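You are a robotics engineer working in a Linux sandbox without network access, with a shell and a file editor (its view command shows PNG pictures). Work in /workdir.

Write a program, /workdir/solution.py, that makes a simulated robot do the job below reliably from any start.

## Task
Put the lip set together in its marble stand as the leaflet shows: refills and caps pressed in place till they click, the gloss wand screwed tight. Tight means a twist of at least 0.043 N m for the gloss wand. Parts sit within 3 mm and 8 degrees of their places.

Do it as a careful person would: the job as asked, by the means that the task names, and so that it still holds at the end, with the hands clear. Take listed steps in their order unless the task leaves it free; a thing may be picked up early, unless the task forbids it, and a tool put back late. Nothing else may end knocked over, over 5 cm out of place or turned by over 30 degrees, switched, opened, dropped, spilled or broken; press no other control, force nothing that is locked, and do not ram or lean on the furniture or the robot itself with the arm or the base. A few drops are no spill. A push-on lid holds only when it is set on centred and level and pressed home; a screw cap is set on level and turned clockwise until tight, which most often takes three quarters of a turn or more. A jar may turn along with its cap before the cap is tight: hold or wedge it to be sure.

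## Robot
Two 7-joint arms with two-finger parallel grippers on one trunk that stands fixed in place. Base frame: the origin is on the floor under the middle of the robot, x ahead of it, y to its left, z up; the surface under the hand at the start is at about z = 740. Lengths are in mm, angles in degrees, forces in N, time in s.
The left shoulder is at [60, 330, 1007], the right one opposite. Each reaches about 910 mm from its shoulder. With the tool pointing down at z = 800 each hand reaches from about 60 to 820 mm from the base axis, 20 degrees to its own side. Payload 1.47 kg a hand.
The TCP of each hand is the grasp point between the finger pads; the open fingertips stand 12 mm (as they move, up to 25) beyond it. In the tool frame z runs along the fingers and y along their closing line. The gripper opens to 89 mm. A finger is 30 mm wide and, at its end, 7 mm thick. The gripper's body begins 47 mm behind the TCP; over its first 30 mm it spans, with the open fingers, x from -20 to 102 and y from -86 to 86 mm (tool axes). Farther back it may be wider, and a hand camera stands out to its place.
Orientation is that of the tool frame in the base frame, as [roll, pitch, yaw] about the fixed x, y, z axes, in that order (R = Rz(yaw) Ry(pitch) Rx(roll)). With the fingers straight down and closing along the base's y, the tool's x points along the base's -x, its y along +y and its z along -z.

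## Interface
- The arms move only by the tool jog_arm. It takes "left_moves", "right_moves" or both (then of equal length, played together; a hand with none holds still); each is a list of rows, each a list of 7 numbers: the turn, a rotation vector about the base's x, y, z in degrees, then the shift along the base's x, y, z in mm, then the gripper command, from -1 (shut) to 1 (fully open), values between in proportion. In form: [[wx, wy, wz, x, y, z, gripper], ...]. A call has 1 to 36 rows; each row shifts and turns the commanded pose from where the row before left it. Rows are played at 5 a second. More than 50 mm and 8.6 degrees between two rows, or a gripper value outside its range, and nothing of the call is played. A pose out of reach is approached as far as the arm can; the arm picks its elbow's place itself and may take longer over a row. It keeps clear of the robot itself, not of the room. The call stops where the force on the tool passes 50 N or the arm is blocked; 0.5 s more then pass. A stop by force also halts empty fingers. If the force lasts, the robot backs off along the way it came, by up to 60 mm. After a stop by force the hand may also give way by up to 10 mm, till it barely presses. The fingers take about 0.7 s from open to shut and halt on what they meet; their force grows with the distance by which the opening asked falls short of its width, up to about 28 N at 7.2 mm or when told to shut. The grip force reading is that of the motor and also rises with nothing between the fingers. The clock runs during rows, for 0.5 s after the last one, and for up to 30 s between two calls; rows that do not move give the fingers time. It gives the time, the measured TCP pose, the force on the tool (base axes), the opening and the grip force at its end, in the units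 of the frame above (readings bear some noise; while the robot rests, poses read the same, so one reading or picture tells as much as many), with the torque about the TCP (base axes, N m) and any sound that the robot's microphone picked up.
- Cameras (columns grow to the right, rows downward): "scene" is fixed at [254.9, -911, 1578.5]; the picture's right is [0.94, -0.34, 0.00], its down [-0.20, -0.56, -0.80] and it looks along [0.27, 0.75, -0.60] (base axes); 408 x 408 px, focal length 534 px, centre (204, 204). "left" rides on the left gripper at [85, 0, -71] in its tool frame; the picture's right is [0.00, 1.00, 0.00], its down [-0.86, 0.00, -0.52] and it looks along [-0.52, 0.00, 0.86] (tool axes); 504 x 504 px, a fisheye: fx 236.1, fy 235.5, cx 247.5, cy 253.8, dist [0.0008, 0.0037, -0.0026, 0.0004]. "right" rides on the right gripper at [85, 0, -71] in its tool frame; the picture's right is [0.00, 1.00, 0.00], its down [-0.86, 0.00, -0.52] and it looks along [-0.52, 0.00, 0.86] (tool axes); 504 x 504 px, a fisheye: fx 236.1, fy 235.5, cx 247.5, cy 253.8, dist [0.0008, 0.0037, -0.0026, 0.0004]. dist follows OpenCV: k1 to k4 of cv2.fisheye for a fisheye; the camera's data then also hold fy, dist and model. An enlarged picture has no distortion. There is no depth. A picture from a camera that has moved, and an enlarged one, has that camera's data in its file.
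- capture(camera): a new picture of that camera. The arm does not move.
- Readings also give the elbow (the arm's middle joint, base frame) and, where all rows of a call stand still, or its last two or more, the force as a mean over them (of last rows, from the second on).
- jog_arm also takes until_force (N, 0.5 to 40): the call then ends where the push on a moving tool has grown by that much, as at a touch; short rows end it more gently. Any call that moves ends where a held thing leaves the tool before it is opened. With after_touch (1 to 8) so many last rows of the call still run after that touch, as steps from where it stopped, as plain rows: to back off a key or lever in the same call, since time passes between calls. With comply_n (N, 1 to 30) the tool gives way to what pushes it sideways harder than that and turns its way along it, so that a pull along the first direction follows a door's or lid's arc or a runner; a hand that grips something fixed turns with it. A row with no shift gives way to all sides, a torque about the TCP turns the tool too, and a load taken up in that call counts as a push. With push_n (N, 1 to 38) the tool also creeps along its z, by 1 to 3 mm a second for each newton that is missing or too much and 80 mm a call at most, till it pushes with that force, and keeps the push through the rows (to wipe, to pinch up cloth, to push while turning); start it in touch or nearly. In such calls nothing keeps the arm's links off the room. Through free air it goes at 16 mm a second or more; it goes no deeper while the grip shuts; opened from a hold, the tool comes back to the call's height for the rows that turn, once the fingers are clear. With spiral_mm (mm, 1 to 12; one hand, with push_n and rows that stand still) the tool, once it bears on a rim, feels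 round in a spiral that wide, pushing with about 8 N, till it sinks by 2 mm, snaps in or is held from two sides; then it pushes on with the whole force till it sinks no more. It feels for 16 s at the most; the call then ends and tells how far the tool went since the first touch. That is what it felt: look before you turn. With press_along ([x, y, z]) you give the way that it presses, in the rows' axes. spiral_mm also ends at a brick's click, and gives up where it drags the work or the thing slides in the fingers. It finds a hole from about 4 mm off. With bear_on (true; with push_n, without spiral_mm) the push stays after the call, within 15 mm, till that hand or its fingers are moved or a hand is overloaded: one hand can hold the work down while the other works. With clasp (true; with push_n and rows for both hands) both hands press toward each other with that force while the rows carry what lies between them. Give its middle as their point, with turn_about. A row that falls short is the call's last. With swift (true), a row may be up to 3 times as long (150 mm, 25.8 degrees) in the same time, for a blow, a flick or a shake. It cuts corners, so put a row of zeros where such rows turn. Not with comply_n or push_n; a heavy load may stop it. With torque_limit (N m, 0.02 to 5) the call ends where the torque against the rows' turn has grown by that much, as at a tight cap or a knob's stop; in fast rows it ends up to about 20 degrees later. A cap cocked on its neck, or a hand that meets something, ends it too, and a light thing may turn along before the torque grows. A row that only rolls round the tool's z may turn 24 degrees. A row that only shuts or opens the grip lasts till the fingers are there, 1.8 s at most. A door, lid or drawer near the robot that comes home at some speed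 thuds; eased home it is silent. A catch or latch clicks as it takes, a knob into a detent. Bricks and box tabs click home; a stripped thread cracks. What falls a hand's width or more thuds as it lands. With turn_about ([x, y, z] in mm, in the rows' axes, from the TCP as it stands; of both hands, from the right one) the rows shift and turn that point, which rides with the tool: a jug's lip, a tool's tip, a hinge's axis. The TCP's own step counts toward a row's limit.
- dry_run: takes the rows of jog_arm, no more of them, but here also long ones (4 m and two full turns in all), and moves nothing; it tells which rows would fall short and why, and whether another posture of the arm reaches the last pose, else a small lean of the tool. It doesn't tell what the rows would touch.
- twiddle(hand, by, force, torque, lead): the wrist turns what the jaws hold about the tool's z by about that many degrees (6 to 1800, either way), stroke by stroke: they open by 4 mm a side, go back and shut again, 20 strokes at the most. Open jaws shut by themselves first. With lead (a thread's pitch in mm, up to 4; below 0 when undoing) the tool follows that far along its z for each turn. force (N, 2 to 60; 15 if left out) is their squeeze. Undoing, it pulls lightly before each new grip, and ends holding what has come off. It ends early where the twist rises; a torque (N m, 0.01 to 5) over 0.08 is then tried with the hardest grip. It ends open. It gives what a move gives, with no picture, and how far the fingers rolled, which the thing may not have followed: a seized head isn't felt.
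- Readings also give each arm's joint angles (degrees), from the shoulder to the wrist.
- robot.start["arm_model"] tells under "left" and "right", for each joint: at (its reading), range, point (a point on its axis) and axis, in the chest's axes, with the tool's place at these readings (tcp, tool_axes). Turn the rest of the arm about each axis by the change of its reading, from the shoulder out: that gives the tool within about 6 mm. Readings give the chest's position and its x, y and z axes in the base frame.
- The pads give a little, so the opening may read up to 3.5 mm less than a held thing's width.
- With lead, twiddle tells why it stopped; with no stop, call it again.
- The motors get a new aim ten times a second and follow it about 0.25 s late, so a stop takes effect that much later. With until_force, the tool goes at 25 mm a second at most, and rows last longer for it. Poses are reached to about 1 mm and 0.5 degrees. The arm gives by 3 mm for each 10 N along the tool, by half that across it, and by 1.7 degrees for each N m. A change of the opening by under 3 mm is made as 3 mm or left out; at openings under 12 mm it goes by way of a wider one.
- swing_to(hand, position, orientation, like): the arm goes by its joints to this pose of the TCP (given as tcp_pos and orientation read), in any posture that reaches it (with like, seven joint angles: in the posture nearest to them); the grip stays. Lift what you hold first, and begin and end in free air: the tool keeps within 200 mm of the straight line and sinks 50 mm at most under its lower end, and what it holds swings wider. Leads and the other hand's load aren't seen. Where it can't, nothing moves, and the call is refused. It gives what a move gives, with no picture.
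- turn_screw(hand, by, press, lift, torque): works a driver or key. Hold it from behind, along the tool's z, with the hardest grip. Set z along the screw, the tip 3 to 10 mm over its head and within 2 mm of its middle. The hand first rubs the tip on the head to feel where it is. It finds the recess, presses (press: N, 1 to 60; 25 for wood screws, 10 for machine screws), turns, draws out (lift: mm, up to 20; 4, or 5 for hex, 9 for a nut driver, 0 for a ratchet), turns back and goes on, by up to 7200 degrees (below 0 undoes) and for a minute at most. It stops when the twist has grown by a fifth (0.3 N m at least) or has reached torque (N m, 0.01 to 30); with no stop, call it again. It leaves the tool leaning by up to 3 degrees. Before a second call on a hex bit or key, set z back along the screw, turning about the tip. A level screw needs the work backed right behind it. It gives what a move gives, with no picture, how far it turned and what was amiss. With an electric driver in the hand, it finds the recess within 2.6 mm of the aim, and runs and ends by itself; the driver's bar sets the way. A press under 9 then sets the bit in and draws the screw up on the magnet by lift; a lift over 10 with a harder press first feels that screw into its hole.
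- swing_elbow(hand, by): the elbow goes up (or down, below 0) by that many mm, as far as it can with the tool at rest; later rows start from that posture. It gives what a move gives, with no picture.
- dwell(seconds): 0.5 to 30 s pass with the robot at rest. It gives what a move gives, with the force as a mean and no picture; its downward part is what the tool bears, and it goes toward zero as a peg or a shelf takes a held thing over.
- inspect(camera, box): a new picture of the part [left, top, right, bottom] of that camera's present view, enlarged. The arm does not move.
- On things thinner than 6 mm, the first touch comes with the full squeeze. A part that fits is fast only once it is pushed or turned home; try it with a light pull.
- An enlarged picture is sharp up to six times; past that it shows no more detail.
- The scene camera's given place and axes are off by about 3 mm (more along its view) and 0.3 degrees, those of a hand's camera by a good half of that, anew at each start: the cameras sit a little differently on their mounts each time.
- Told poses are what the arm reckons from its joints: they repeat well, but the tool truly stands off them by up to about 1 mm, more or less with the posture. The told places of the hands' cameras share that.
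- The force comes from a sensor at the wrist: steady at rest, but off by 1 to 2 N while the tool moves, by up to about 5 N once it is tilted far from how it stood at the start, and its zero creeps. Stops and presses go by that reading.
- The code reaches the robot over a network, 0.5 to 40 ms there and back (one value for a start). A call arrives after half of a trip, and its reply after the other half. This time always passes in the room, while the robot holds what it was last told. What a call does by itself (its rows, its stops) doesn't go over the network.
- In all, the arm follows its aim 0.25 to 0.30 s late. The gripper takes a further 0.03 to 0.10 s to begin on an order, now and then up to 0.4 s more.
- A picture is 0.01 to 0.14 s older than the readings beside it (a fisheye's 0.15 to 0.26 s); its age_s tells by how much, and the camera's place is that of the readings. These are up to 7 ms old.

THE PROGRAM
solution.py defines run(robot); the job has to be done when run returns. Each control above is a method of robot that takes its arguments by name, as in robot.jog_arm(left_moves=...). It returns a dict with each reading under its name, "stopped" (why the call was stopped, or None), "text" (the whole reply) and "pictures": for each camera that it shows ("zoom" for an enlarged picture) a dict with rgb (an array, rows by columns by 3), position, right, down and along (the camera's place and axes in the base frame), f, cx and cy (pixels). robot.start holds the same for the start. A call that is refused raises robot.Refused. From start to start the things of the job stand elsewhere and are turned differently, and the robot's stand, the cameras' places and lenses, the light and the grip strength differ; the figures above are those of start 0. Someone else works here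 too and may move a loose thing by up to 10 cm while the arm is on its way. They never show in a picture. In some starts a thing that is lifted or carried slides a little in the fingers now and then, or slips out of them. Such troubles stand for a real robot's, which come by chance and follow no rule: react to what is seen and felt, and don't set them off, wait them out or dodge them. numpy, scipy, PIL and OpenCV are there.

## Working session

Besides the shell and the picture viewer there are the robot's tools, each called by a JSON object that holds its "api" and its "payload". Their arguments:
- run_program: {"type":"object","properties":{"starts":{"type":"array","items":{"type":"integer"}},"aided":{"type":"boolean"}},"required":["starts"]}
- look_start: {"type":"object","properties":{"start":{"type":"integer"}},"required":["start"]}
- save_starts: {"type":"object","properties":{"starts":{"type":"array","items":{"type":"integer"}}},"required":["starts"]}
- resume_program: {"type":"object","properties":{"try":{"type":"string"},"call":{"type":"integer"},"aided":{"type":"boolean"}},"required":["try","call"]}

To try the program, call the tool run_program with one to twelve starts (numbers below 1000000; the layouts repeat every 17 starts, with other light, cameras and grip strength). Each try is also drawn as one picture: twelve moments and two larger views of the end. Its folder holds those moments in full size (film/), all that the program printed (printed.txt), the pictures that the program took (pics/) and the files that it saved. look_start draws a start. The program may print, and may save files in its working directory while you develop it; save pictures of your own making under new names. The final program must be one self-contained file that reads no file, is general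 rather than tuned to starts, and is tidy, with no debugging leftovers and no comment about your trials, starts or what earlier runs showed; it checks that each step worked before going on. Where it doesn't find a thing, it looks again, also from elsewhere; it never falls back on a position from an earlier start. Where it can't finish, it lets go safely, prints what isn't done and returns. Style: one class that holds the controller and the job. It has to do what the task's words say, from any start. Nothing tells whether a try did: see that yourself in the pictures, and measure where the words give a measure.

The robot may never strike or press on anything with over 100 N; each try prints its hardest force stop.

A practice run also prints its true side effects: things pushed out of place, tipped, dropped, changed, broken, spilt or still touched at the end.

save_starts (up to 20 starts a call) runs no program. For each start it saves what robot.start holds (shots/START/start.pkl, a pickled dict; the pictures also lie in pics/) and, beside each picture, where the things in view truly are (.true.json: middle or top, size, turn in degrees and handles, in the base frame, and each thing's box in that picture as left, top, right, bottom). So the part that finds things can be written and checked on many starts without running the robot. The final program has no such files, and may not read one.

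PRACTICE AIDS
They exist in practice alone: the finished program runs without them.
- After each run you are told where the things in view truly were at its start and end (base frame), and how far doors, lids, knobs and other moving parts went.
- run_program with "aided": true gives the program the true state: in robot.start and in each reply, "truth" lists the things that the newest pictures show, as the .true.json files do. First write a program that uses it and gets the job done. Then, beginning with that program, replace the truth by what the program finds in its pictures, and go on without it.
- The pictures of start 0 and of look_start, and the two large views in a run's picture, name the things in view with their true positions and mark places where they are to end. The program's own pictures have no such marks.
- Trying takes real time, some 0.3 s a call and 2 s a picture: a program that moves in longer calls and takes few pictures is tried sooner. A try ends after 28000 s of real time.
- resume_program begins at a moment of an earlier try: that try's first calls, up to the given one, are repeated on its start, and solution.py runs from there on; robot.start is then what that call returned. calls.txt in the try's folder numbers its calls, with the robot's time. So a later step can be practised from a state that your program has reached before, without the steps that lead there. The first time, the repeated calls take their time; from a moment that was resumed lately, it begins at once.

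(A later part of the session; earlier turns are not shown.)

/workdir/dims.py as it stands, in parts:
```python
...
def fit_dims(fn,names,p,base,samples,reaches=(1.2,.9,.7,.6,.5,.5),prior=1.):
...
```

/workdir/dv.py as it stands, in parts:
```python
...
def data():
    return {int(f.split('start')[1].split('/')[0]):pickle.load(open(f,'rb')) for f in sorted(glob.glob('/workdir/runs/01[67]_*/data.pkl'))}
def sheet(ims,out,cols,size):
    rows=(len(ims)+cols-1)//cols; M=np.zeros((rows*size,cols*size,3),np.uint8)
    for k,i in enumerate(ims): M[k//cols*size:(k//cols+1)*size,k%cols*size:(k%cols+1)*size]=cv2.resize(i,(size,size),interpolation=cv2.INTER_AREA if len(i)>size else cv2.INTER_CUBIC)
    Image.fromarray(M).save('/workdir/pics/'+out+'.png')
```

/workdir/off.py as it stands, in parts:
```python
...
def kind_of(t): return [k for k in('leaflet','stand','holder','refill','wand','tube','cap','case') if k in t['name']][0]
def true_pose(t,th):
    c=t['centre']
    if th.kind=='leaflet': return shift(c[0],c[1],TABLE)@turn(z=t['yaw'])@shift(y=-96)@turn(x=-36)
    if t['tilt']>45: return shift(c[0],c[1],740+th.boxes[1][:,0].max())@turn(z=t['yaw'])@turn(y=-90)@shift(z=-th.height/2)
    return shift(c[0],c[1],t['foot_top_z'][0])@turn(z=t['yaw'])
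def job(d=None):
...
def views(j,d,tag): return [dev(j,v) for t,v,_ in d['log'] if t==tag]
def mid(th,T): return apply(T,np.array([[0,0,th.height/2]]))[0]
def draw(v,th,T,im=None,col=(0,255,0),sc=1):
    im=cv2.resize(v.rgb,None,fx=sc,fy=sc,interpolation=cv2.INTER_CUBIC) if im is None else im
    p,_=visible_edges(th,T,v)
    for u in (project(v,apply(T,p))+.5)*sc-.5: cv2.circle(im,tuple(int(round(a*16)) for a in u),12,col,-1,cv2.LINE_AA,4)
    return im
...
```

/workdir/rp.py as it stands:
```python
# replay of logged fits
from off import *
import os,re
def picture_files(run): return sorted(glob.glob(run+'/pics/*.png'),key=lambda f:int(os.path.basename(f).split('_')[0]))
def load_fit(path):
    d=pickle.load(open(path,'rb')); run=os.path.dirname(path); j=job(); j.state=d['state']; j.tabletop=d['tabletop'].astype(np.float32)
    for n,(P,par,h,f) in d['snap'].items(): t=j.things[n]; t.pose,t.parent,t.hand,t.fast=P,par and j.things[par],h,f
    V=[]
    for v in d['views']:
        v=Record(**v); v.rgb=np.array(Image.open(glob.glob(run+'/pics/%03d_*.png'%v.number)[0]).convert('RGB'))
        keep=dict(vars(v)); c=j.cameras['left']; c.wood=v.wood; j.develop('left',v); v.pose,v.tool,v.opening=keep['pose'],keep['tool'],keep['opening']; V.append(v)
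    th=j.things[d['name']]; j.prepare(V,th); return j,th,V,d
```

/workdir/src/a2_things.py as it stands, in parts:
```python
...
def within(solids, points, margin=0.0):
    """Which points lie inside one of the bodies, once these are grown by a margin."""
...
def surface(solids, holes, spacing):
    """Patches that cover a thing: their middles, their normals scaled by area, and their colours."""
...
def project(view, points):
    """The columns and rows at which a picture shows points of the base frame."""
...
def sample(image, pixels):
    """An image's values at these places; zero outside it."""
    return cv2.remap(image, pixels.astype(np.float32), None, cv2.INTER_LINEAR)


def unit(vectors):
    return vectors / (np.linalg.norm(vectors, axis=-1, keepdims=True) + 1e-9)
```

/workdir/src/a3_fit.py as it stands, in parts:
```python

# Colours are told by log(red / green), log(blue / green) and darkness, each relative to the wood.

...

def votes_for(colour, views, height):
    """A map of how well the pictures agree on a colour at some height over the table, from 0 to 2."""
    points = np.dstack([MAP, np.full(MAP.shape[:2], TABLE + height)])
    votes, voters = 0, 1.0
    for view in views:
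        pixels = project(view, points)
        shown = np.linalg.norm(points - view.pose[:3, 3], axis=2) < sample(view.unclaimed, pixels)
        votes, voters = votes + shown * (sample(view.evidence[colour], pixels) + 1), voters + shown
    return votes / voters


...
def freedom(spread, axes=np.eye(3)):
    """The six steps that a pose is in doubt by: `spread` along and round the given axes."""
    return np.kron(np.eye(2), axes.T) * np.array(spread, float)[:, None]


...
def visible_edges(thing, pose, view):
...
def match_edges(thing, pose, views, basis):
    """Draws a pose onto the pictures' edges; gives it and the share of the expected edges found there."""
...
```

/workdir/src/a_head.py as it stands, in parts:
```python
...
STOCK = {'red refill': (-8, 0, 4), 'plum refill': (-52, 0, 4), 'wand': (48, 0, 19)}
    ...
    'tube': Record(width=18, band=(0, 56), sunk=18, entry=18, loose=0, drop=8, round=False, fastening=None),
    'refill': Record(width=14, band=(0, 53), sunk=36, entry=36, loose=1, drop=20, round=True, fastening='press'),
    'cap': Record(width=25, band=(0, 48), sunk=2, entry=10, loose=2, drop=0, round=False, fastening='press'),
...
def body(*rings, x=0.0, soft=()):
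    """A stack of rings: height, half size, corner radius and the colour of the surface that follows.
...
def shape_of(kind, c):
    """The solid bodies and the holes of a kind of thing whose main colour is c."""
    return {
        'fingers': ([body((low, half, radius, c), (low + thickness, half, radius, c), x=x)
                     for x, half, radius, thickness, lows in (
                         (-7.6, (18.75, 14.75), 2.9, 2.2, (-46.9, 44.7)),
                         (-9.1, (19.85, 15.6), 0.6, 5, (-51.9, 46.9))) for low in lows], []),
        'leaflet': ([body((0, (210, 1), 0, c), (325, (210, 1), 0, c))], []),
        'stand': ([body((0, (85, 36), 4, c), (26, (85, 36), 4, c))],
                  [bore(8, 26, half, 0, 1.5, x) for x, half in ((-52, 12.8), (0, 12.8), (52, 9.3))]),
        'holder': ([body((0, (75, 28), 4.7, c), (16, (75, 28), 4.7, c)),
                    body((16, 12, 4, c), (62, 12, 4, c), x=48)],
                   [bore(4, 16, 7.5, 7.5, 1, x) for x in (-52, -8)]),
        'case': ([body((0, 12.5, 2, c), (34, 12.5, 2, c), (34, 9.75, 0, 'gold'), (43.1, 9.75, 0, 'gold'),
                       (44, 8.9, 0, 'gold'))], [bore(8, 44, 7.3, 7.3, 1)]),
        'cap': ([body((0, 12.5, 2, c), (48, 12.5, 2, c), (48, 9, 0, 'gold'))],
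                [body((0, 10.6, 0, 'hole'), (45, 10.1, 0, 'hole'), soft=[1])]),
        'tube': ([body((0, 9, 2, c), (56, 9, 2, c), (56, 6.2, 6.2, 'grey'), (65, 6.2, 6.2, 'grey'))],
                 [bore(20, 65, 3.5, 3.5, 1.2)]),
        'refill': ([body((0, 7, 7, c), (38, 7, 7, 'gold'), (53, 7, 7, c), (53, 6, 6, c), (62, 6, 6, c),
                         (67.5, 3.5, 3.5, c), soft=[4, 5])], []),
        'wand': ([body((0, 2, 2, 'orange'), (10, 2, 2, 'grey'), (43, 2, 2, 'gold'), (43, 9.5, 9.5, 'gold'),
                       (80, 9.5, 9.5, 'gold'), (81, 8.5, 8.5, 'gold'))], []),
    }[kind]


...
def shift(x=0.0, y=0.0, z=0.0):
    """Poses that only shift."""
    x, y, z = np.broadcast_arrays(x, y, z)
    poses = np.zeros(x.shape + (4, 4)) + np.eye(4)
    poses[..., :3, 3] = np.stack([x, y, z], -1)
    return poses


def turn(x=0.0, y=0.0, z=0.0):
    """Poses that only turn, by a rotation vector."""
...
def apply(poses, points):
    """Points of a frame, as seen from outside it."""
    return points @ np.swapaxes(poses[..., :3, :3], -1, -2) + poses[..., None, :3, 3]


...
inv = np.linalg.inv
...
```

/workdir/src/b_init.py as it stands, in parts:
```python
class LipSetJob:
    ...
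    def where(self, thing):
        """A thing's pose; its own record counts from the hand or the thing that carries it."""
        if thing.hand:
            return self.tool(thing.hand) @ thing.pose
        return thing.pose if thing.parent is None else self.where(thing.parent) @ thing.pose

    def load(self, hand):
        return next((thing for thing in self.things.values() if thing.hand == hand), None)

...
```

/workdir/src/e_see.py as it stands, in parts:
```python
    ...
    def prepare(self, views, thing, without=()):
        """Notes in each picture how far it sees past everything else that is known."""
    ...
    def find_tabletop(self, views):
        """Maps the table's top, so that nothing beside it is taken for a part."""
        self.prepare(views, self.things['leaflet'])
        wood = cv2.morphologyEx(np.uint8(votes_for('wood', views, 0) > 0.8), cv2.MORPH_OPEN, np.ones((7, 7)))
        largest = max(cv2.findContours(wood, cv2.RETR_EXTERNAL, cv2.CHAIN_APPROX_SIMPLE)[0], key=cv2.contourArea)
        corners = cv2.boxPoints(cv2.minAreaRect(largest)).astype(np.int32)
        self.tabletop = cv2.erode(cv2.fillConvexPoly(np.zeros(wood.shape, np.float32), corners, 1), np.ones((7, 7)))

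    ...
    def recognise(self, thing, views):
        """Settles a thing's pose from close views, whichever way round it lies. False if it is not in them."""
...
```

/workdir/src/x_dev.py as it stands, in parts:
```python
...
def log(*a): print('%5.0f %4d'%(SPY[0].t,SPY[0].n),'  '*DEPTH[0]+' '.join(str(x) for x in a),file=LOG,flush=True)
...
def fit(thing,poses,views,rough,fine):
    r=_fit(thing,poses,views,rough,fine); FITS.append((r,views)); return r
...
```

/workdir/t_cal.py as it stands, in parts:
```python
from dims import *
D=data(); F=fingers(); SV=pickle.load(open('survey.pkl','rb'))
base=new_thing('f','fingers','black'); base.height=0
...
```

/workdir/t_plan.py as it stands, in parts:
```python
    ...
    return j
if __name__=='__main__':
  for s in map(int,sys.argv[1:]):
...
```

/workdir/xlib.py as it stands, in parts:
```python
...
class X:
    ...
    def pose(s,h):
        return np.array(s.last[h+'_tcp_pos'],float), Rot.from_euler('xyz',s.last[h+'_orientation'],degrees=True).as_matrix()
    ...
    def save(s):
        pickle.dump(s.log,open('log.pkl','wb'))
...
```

View /workdir/pics/m1.png

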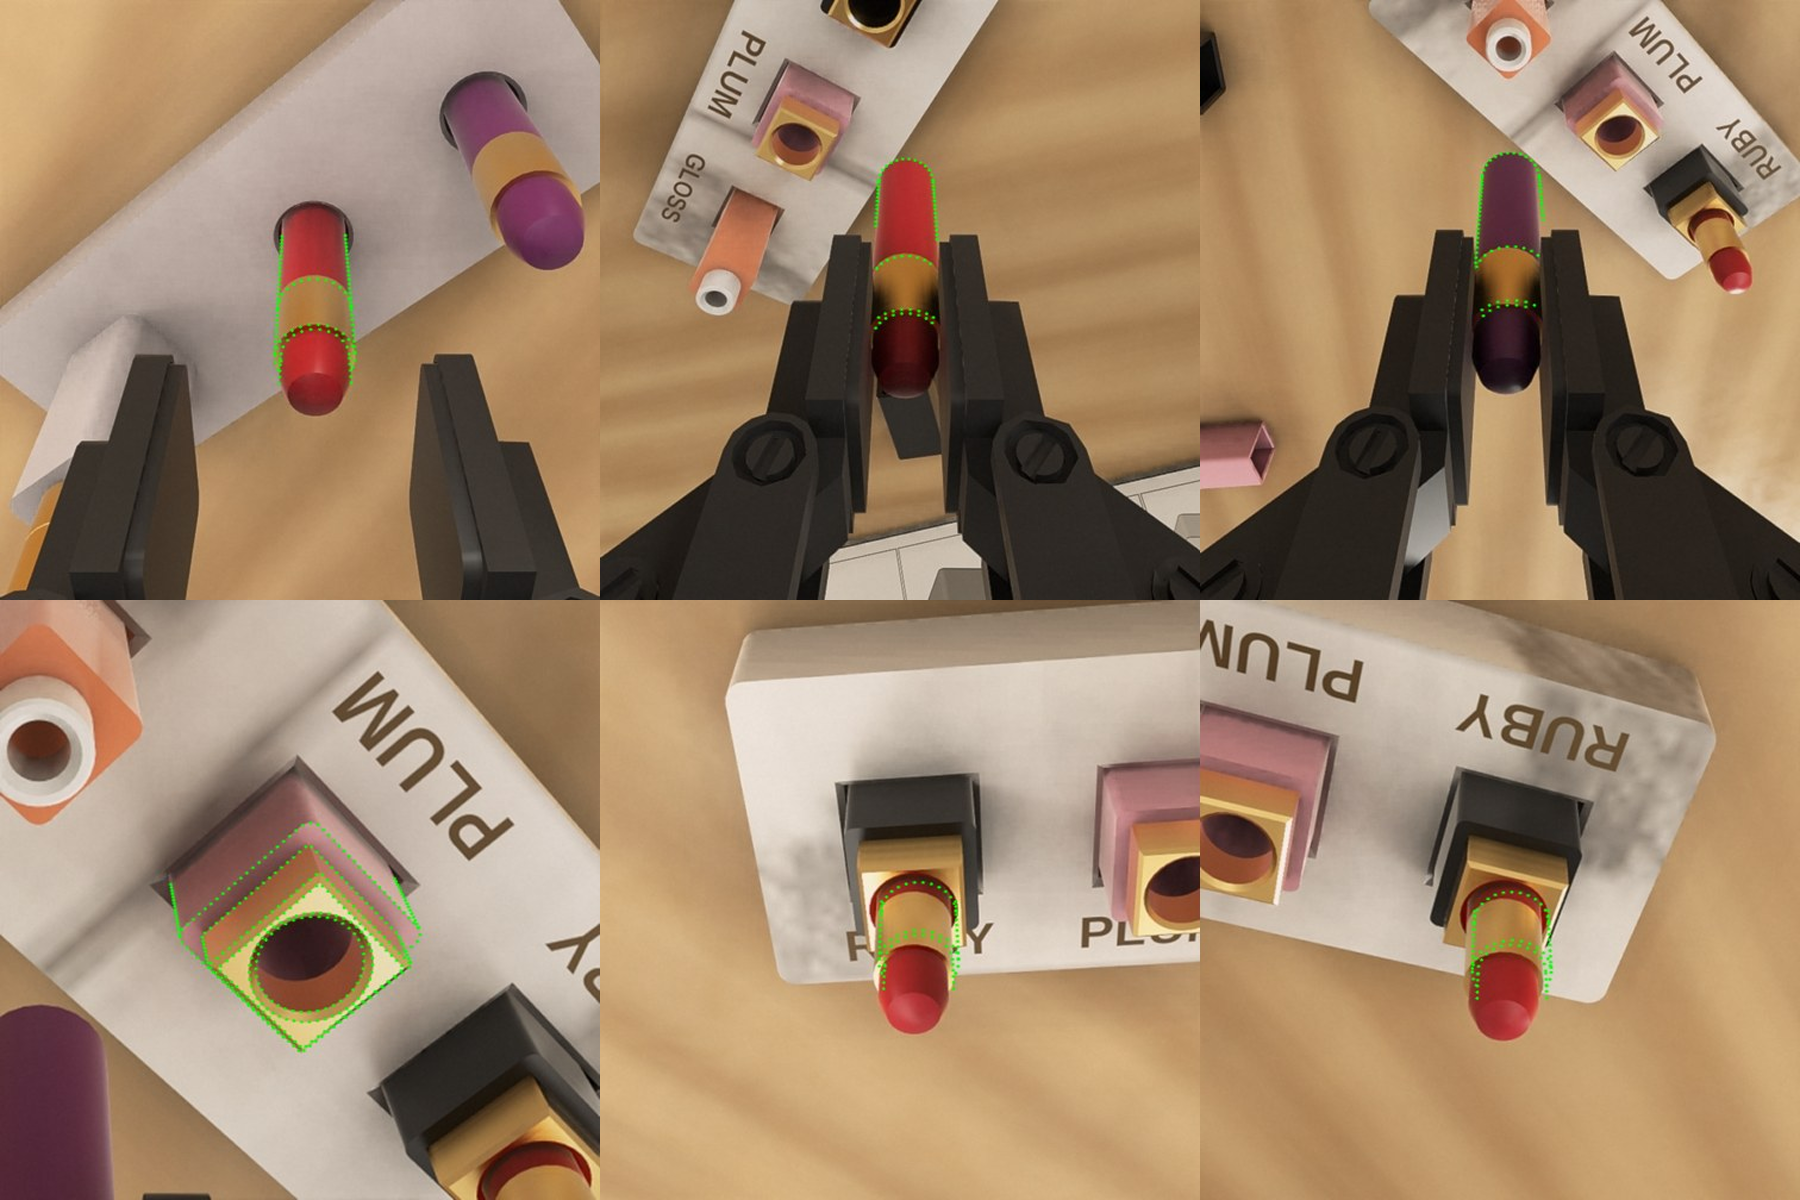

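```bash
cd /workdir; cat > t_dims2.py <<'E'
from dims import *
from rp import load_fit
L=[]
for f in sorted(glob.glob('runs/019_start7/fit_*refill.pkl')):
    n=int(f.split('fit_')[1][:4])
    if n>270 and n not in(361,380): continue
    j,th,V,d=load_fit(f); P=j.where(th)
    if n in(361,380): j.recognise(th,V); P=j.where(th)
    elif th.hand: P=P@shift(z=-1.2)
    else: P=j.where(th.parent)@shift(*(STOCK[th.name] if th.parent.kind=='holder' else (0,0,8)))
    for v in V:
        del v.evidence
        T,q=match_edges(th,P,[v],freedom((1,1,.3,.2,.2,.01))) if n not in(361,380) else match_edges(th,P,[v],freedom((1,1,1,.2,.2,1)))
        L.append(Record(views=[v],pose=T,axes=np.eye(3),spread=(1,1,.7,.3,.3,.3),th=th,n=n))
c='x'
def refill(r,z1,z2,b,z3): return [body((0,r,r,c),(z1,r,r,c),(z2,r,r,c),(z2,b,b,c),(62,b,b,c),(67.5,3.5,3.5,c),soft=[4,5])],[]
p,th=fit_dims(refill,'r z1 z2 b z3',(7,39,55,6,62),L[0].th,L,reaches=(1.5,1.2,1,.9,.7,.6,.5,.5))
ims=[]
for o in [L[k] for k in(0,6,8,9,-4,-3,-2,-1)]:
    v=o.views[0]; im=draw(v,th,o.pose,sc=2); u=project(v,mid(th,o.pose))*2; ims.append(cv2.getRectSubPix(im,(520,520),tuple(u)))
sheet(ims,'m1',4,480)
E
python t_dims2.py
```

```text
Traceback (most recent call last):
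  File "/workdir/t_dims2.py", line 7, in <module>
    j,th,V,d=load_fit(f); P=j.where(th)
             ~~~~~~~~^^^
  File "/workdir/rp.py", line 10, in load_fit
    v=Record(**v); v.rgb=np.array(Image.open(glob.glob(run+'/pics/%03d_*.png'%v.number)[0]).convert('RGB'))
                                             ~~~~~~~~~~~~~~~~~~~~~~~~~~~~~~~~~~~~~~~~~~^^^
IndexError: list index out of range
```

View /workdir/pics/m1.png

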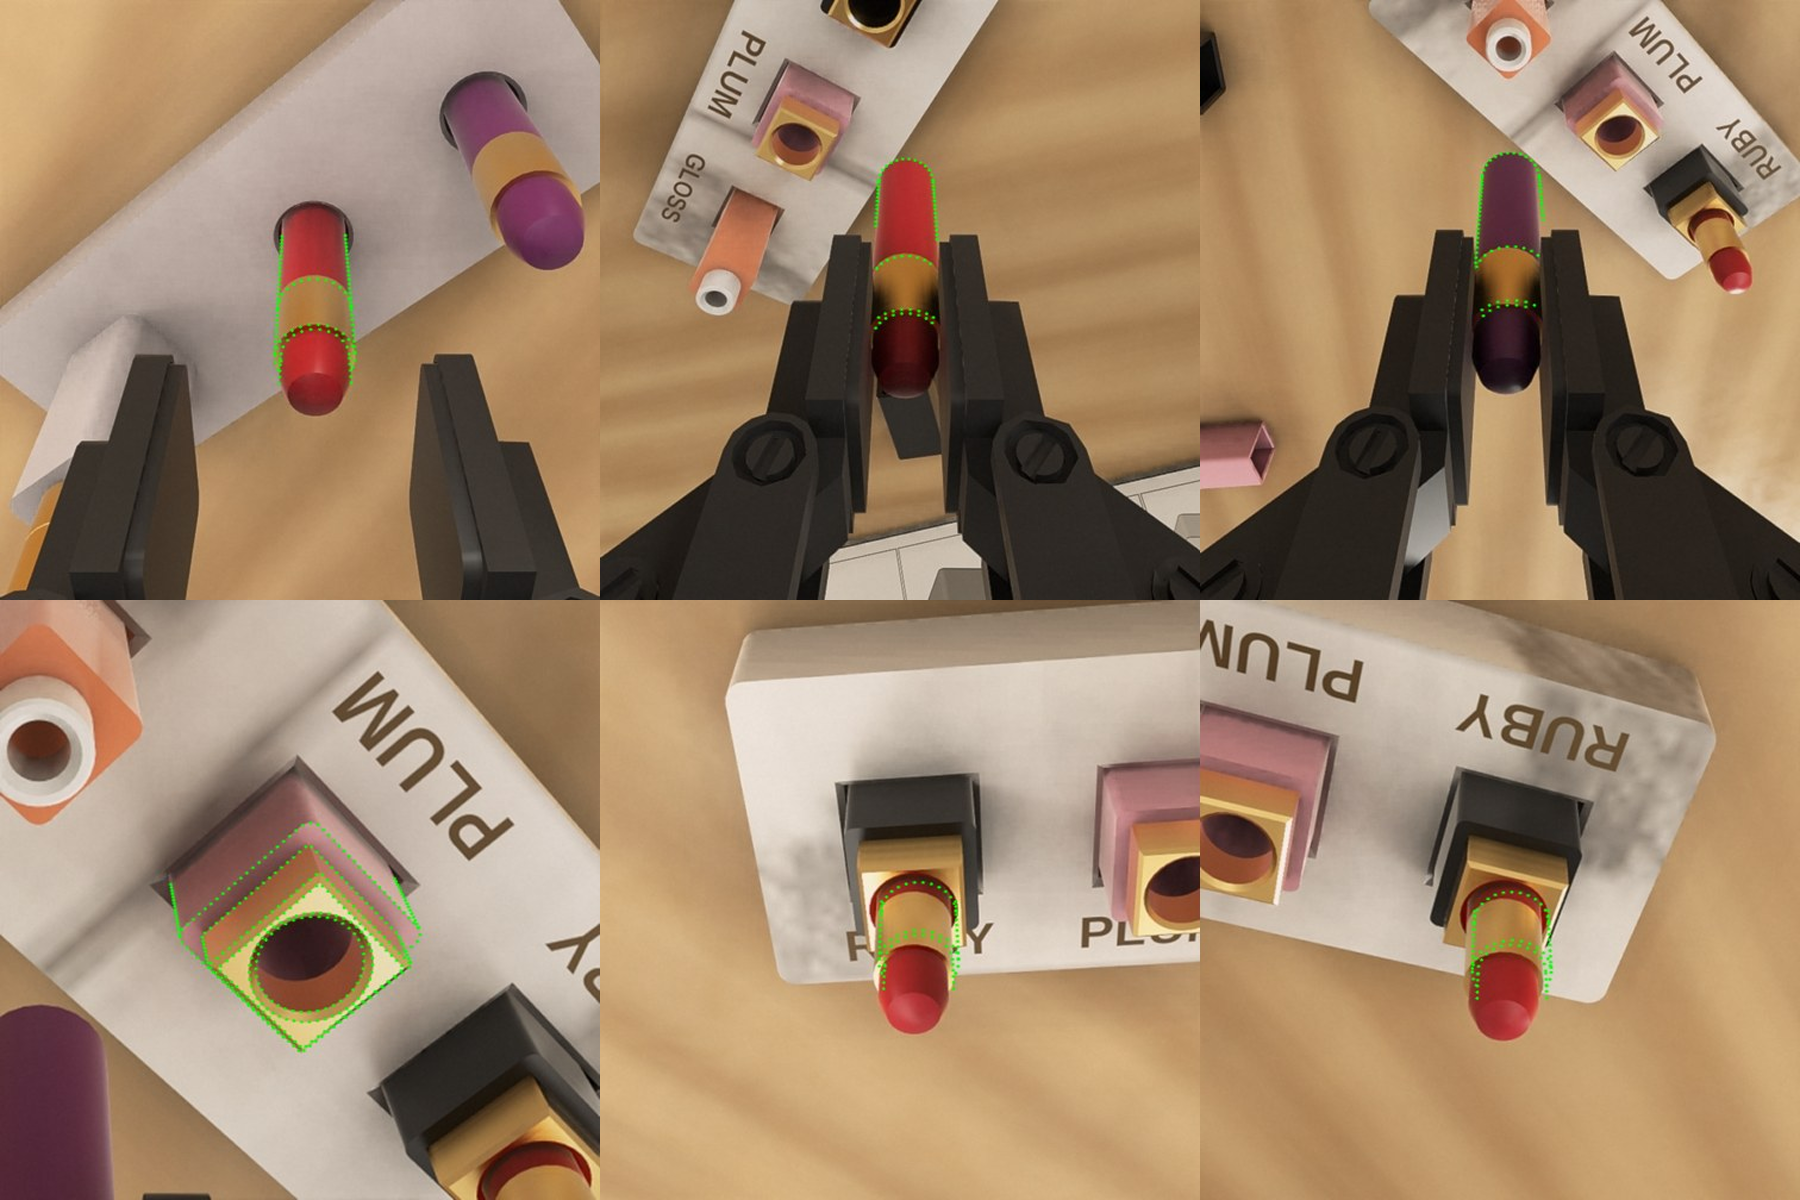

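```bash
cd /workdir; python - <<'E'
s=open('rp.py').read()
s=s.replace("glob.glob(run+'/pics/%03d_*.png'%v.number)[0]","numbered(run)[v.number]")
s=s.replace("def load_fit","""def numbered(run):
    calls=[int(l.split()[0]) for l in open(run+'/calls.txt') if l.split()[-1] in('capture','inspect')]
    return dict(zip(calls,[f for f in picture_files(run) if not os.path.basename(f).startswith('000_')]))
def load_fit""")
open('rp.py','w').write(s)
E
grep -c . runs/019_start7/calls.txt; grep -c dry runs/019_start7/calls.txt; ls runs/019_start7/pics/*.png | wc -l; grep -c "capture\|inspect" runs/019_start7/calls.txt; python t_dims2.py
```

```text
615
13
127
124
support 0.79 r=6.94(0.02) z1=38.41(0.16) z2=54.58(0.15) b=5.95(0.03) z3=62.00(1.00)
```

View /workdir/pics/m1.png

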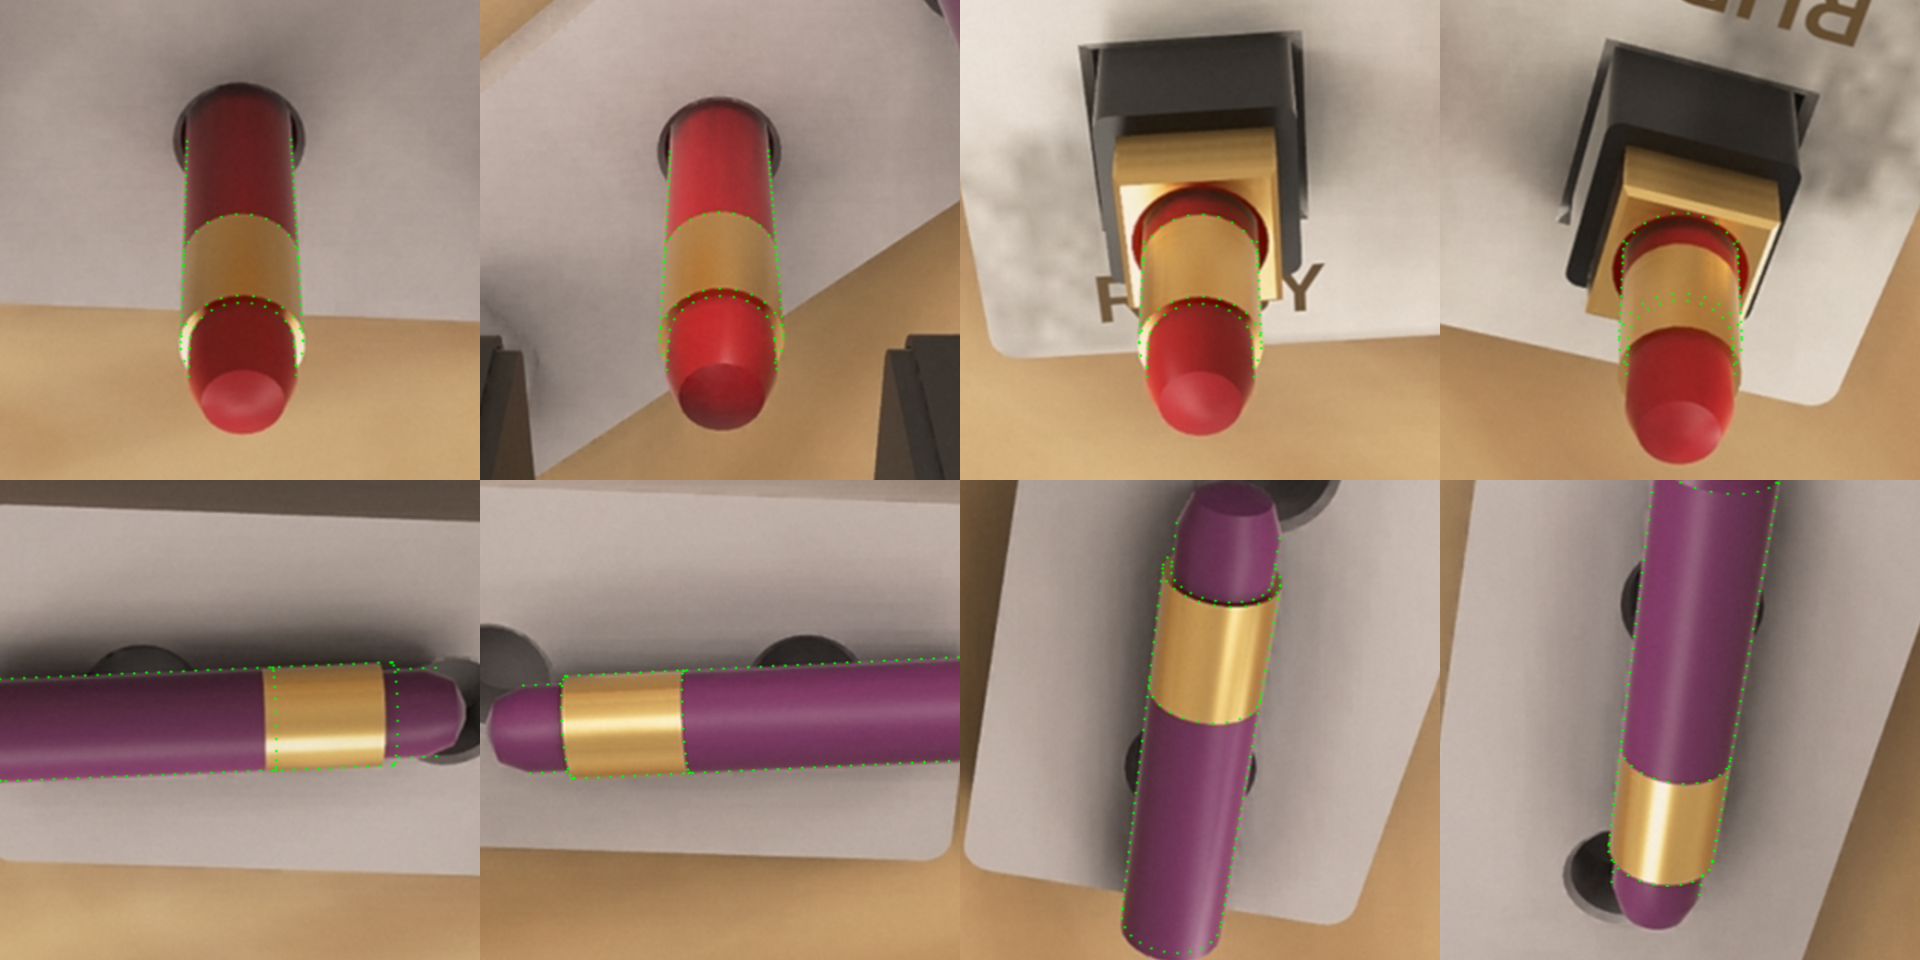

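```bash
cd /workdir; python - <<'E'
s=open('src/a_head.py').read()
a=s.index("        'refill': ([body"); b=s.index("        'wand': ([body")
s=s[:a]+"""        'refill': ([body((0, 7, 7, c), (38.5, 7, 7, 'gold'), (55, 7, 7, c), (55, 6, 6, c), (61, 6, 6, c),
                         (66.3, 4.3, 4.3, c), (67.5, 1, 1, c), soft=[4, 6])], []),
"""+s[b:]
open('src/a_head.py','w').write(s)
s=open('t_dims2.py').read()
s=s.replace("def refill(r,z1,z2,b,z3): return [body((0,r,r,c),(z1,r,r,c),(z2,r,r,c),(z2,b,b,c),(62,b,b,c),(67.5,3.5,3.5,c),soft=[4,5])],[]","def refill(r,z1,z2,b,z3,t): return [body((0,r,r,c),(z1,r,r,c),(z2,r,r,c),(z2,b,b,c),(60,b,b,c),(z3,t,t,c),(67.6,1,1,c),soft=[4,6])],[]")
s=s.replace("'r z1 z2 b z3',(7,39,55,6,62)","'r z1 z2 b z3 t',(7,38.5,55,6,66.3,4.3)").replace("        L.append(","        print(n,round(q,2),end='; ')\n        if q>.6: L.append(").replace("for k in(0,6,8,9,-4,-3,-2,-1)","for k in(0,4,6,7,8,-3,-2,-1)")
open('t_dims2.py','w').write(s)
E
python t_dims2.py
cat > col.py <<'E'
# labelled colour samples
from rp import *
CL=['wood','grey','black','pink','orange','red','plum','gold','hole']
rng=np.random.default_rng(0); FINE={}
def samples(th,pose,v,wood,n=250):
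    if th.name not in FINE:
        P,A,C=surface(th.solids,th.holes,1.0 if th.how else 3); FINE[th.name]=(P,unit(A),C)
    P,N,C=FINE[th.name]; eye=apply(inv(pose),v.pose[None,:3,3])[0]; s=unit(eye-P); cos=(N*s).sum(1)
    k=np.flatnonzero(rng.random(len(P))<cos*1500/len(P)); P,C,s=P[k],C[k],s[k]
    if not len(P): return []
    ok=~within(th.solids,P+s*np.arange(.7,70,1.5)[:,None,None],-.1).any(0)
    u=project(v,apply(pose,P)); ok&=np.linalg.norm(P-eye,axis=1)<sample(v.unclaimed,u[None])[0]
    e=project(v,apply(pose,visible_edges(th,pose,v)[0]))
    if len(e): ok&=np.linalg.norm(u[:,None]-e,axis=2).min(1)>4
    rgb=sample(cv2.GaussianBlur(v.rgb.astype(np.float32),(0,0),.6),u[None])[0]
    return [(*c,*wood,CL.index(l),list(FINE).index(th.name)) for c,l in zip(rgb[ok][:n],C[ok][:n])]
def wood_samples(j,v,wood,n=250):
    j.prepare([v],Record(name='none',colour='grey')); u=rng.uniform(0,503,(n,2)); m=cv2.erode(v.unclaimed,np.ones((41,41)))
    ok=sample(m,u[None])[0]>1000; rgb=sample(cv2.GaussianBlur(v.rgb.astype(np.float32),(0,0),.6),u[None])[0]
    return [(*c,*wood,0,-1) for c in rgb[ok]]
def from_run(run,limit=200):
    out=[]
    fs=sorted(glob.glob(run+'/fit_*.pkl')); fs=[fs[i] for i in sorted(rng.permutation(len(fs))[:limit])]
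    for f in fs:
        j,th,V,d=load_fit(f); P=j.where(th); T=[t for t in d['truth'] if kind_of(t)==th.kind]
        for v in V:
            Q,q=match_edges(th,P,[v],freedom((1,1,1,.5,.5,2)))
            if q>.72 and any(np.linalg.norm(t['centre']-mid(th,Q))<4 for t in T) and (d['op']=='refit' or th.parent): out+=samples(th,Q,v,v.wood)
    return out
def from_data():
    D=data(); SV=pickle.load(open('survey.pkl','rb')); out=[]
    for s in D:
        j=job(D[s]); j.find_tabletop(views(j,D[s],'survey'))
        for n,T in SV[s].items():
            j.things[n].pose=T
            if n in STOCK: j.things[n].parent=j.things['holder']
        for v in views(j,D[s],'survey'): out+=wood_samples(j,v,j.cameras[v.hand].wood,500)
        for tag in('stand','holder','case','cap','tube'):
            for v in views(j,D[s],tag):
                th=min([t for t in j.things.values() if t.kind==tag],key=lambda t:np.linalg.norm(mid(t,t.pose)-v.target)); w=j.cameras[v.hand].wood
                j.prepare([v],th); P=th.pose
                R=[fit(th,T[None],[v],freedom((4,4,0,0,0,10)),freedom((1.5,1.5,1.5,.3,.3,3))) for T in (P,P@(shift(z=th.height)@turn(y=180) if th.how else turn(z=180)))]
                r=max(R,key=lambda r:r.quality)
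                if r.support<.72: continue
                th.pose=r.pose; out+=samples(th,r.pose,v,w)
                if tag=='holder':
                    for n in STOCK:
                        c=j.things[n]; j.prepare([v],c); out+=samples(c,j.where(c),v,w)
                out+=wood_samples(j,v,w,150)
    return out
if __name__=='__main__':
    for a in sys.argv[1:]:
        X=np.array(from_data() if a=='data' else from_run(a),np.float32); np.save('col/'+os.path.basename(a)+'.npy',X); print(a,np.bincount(X[:,6].astype(int)) if len(X) else 0)
E
mkdir -p col; ulimit -v 3500000; export OMP_NUM_THREADS=1 OPENBLAS_NUM_THREADS=1; (timeout 500 python col.py data &  timeout 500 python col.py runs/019_start1 runs/019_start7; wait)
```

```text
179 0.87; 179 0.81; 183 0.82; 196 0.89; 196 0.84; 200 0.81; 203 0.79; 214 0.8; 240 0.79; 240 0.66; 250 0.88; 250 0.83; 254 0.89; 257 0.87; 266 0.64; 361 0.81; 361 0.77; 380 0.77; 380 0.58; support 0.83 r=6.94(0.02) z1=38.76(0.16) z2=54.94(0.15) b=5.94(0.03) z3=65.06(0.16) t=4.52(0.04)
runs/019_start1 [  0   0 445   0   0   0   0 130 165]
runs/019_start7 [   0  949  494  636  564 1057 2451 1592  590]
data [20973  9997  7742  7924  2599   556   782  2976  1991]
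```

```bash
cd /workdir; sed -i 's/(38.5, 7, 7, .gold.), (55, 7, 7, c), (55, 6, 6, c), (61, 6, 6, c),/(39, 7, 7, '"'gold'"'), (55, 7, 7, c), (55, 6, 6, c), (60, 6, 6, c),/; s/(66.3, 4.3, 4.3, c), (67.5, 1, 1, c)/(65.1, 4.5, 4.5, c), (67.5, 1, 1, c)/; s/band=(0, 53)/band=(0, 55)/' src/a_head.py
cat > t3.py <<'E'
from col import *
out=[]; ims=[]
for f in sorted(glob.glob('runs/019_start1/fit_*pink_case.pkl'))[:3]:
    j,th,V,d=load_fit(f); th.pose=None; c=j.things['pink cap']; t=[t for t in d['truth'] if 'cap' in t['name'] and t['centre'][1]>300][0]; c.pose=true_pose(t,c); j.prepare(V,c)
    for v in V:
        Q,q=match_edges(c,c.pose,[v],freedom((1.5,1.5,1,.3,.3,2))); S=[s for s in samples(c,Q,v,v.wood) if s[6]==3]; out+=S; print(q,np.median(S,0)); ims.append(v.rgb); out+=wood_samples(j,v,v.wood)
np.save('col/p1.npy',np.array(out,np.float32)); 
X=np.concatenate([np.load(f) for f in glob.glob('col/*.npy')])
L=np.log((X[:,:3]+8)/(X[:,3:6]+8)); F=np.c_[L[:,0]-L[:,1],L[:,2]-L[:,1],L.mean(1)]
cols=[(200,160,100),(150,150,150),(0,0,0),(255,130,200),(255,110,0),(230,0,0),(130,0,200),(200,200,0),(0,120,255)]
im=np.full((640,1280,3),255,np.uint8)
for k in rng.permutation(len(X))[:30000]:
    f=F[k]; c=cols[int(X[k,6])]
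    cv2.circle(im,(int(200+f[0]*330),int(400-f[1]*400)),1,c,-1); cv2.circle(im,(int(840+f[0]*330),int(130-f[2]*200)),1,c,-1)
top=np.hstack([cv2.resize(i,(320,320)) for i in ims[:4]]); Image.fromarray(np.vstack([top,im])).save('pics/m1.png')
print(np.unique(X[:,3:6],axis=0)[::2].round().astype(int).tolist())
E
python t3.py
```

```text
0.864963503649635 [254.5  241.62 245.22 227.   170.   118.     3.     0.  ]
0.9655172413793104 [254.46 231.69 235.19 227.   170.   118.     3.     0.  ]
0.8754578754578755 [254.37 219.83 222.83 227.   170.   118.     3.     0.  ]
0.946360153256705 [254.35 251.32 253.5  227.   170.   118.     3.     0.  ]
0.9310344827586207 [254.43 237.9  241.65 227.   170.   118.     3.     0.  ]
0.8613138686131386 [254.38 224.6  228.11 227.   170.   118.     3.     0.  ]
[[138, 107, 74], [142, 111, 82], [149, 118, 78], [152, 122, 85], [157, 124, 87], [160, 128, 88], [162, 122, 80], [166, 125, 88], [170, 133, 94], [171, 143, 105], [174, 134, 98], [176, 146, 108], [181, 141, 100], [227, 170, 118]]
```

View /workdir/pics/m1.png

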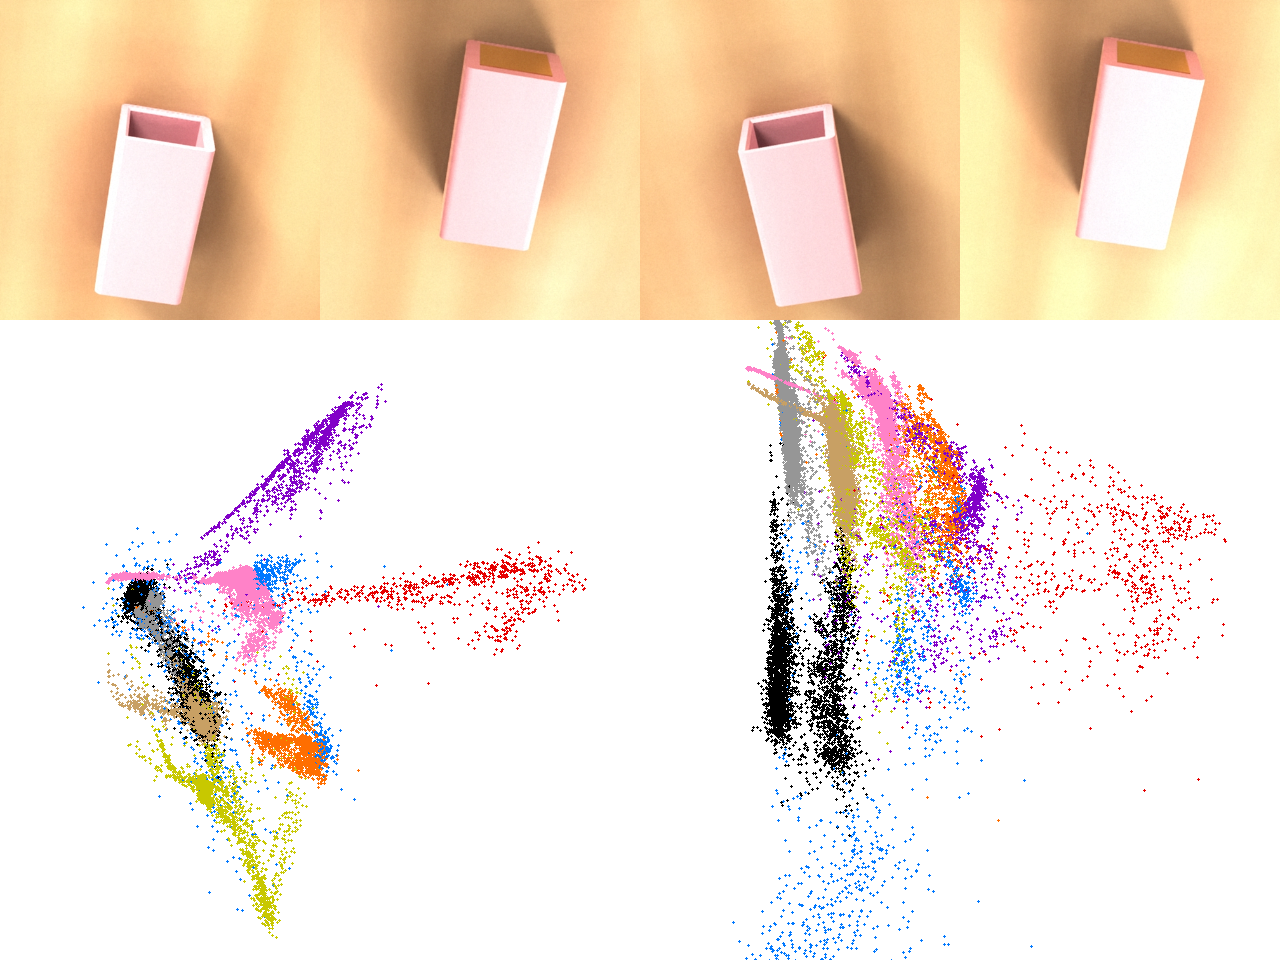

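```bash
cd /workdir; python - <<'E'
s=open('src/a3_fit.py').read()
a=s.index('# Colours are told'); b=s.index('def votes_for')
s=s[:a]+'''# Each colour, relative to the wood: the ends of its streak in (log red / green, log blue / green),
# the streak's width, and the range of its log brightness.

SHADES = {'wood': ((-0.02, 0.04), (0.03, -0.03), 0.04, (-0.45, 0.6)),
          'grey': ((-0.17, 0.3), (-0.1, 0.17), 0.04, (-0.45, 0.9)),
          'black': ((-0.19, 0.31), (0.01, -0.01), 0.05, (-3, -0.6)),
          'pink': ((0.06, 0.36), (0.21, 0.27), 0.055, (-0.7, 0.8)),
          'orange': ((0.22, -0.01), (0.35, -0.07), 0.06, (-0.55, 0.5)),
          'red': ((0.55, 0.3), (1.1, 0.33), 0.11, (-1.8, 0.3)),
          'plum': ((0.17, 0.53), (0.5, 0.77), 0.07, (-1.8, 0.4)),
          'gold': ((-0.02, -0.15), (0.22, -0.5), 0.065, (-0.8, 0.8))}


def colour_evidence(rgb, wood):
    """For each colour an image that runs from -1 (another colour) to 1 (this one)."""
    smooth = cv2.GaussianBlur(rgb.astype(np.float32), (0, 0), 0.6)
    red, green, blue = np.moveaxis(np.log((smooth + 8) / (wood + 8)), -1, 0)
    brightness, distances = (red + green + blue) / 3, {}
    # A channel that is clipped may truly be any higher.
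    slack = np.moveaxis(np.float32(smooth > 250), -1, 0)
    for colour, (start, end, width, (darkest, brightest)) in SHADES.items():
        off = np.inf
        for shade in np.linspace(start, end, 5, dtype=np.float32):
            misses = [(shade[0] - red + green, slack[0]), (shade[1] - blue + green, slack[2])]
            off = np.minimum(off, sum((miss - np.clip(miss, -slack[1], own)) ** 2 for miss, own in misses))
        excess = brightness - np.clip(brightness, darkest, brightest)
        distances[colour] = np.sqrt(off / width ** 2 + (excess / 0.1) ** 2)
    evidence = {}
    for colour, distance in distances.items():
        rival = np.min([distances[background] for background in ('wood', 'grey') if background != colour], 0)
        evidence[colour] = np.clip(np.minimum(rival, 2.8) - distance, -1, 1).astype(np.float32)
    evidence['hole'] = np.minimum(np.clip(-5 * (brightness + 0.25), -1, 1), -evidence['gold']).astype(np.float32)
    return evidence


'''+s[b:]
open('src/a3_fit.py','w').write(s)
E
cat > t_col.py <<'E'
from col import *
def ev(X):
    out=np.zeros((len(X),9))
    for w in np.unique(X[:,3:6],axis=0):
        m=(X[:,3:6]==w).all(1); im=np.repeat(np.repeat(X[m,None,:3],5,0),5,1); E=colour_evidence(im,w); out[m]=np.transpose([E[c][2::5,2] for c in CL])
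    return out
X=np.concatenate([np.load(f) for f in glob.glob('col/*.npy')]); print('      ',*['%6s'%c for c in CL])
for g in (1,1.45):
    Y=X.copy(); k=np.minimum(g,245/Y[:,3:4]); Y[:,:6]=np.minimum(Y[:,:6]*k,255); E=ev(Y)
    for i,c in enumerate(CL): print('%6s'%c,*['%6.2f'%a for a in E[Y[:,6]==i].mean(0)],(Y[:,6]==i).sum())
t0=time.time(); colour_evidence(rng.integers(0,255,(504,504,3)).astype(np.uint8),np.array([160.,120,90])); print(time.time()-t0)
E
python t_col.py
```

```text
         wood   grey  black   pink orange    red   plum   gold   hole
  wood   0.99  -0.99  -1.00  -1.00  -0.98  -1.00  -1.00  -1.00  -0.75 22034
  grey  -0.98   0.98  -0.98  -1.00  -1.00  -1.00  -1.00  -1.00  -0.89 10946
 black  -0.91  -0.87   0.93  -1.00  -1.00  -1.00  -1.00  -0.90   0.89 8681
  pink  -0.98  -0.74  -1.00   0.97  -0.97  -0.67  -0.15  -0.98  -0.79 9951
orange  -0.99  -0.94  -1.00  -0.98   0.91  -0.95  -1.00  -0.97  -0.38 3163
   red  -0.99  -1.00  -1.00  -0.87  -0.99   0.91  -0.99  -1.00   0.69 1613
  plum  -1.00  -0.99  -0.99  -0.83  -1.00  -0.95   0.91  -1.00   0.16 3233
  gold  -0.61  -0.98  -0.97  -1.00  -0.86  -0.99  -1.00   0.66  -0.82 4698
  hole  -1.00  -0.91  -0.27  -0.74  -0.71  -0.73  -0.69  -0.97   0.88 2746
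  wood   0.99  -0.99  -1.00  -1.00  -0.90  -1.00  -1.00  -0.99  -0.74 22034
  grey  -0.70   0.70  -0.98  -0.62  -0.72  -0.82  -0.85  -0.71  -0.89 10946
 black  -0.92  -0.88   0.93  -1.00  -1.00  -1.00  -1.00  -0.90   0.88 8681
  pink  -0.88  -0.61  -1.00   0.87  -0.87   0.39   0.04  -0.88  -0.79 9951
orange  -0.65  -0.95  -1.00  -0.96   0.86  -0.75  -0.99  -0.90  -0.36 3163
   red  -0.99  -1.00  -1.00  -0.89  -0.98   0.92  -0.98  -1.00   0.72 1613
  plum  -1.00  -1.00  -0.99  -0.85  -1.00  -0.93   0.92  -1.00   0.18 3233
  gold  -0.52  -0.97  -0.98  -0.99  -0.52  -0.99  -1.00   0.63  -0.82 4698
  hole  -0.99  -0.92  -0.37  -0.78  -0.72  -0.69  -0.68  -0.97   0.88 2746
0.1433548927307129
```

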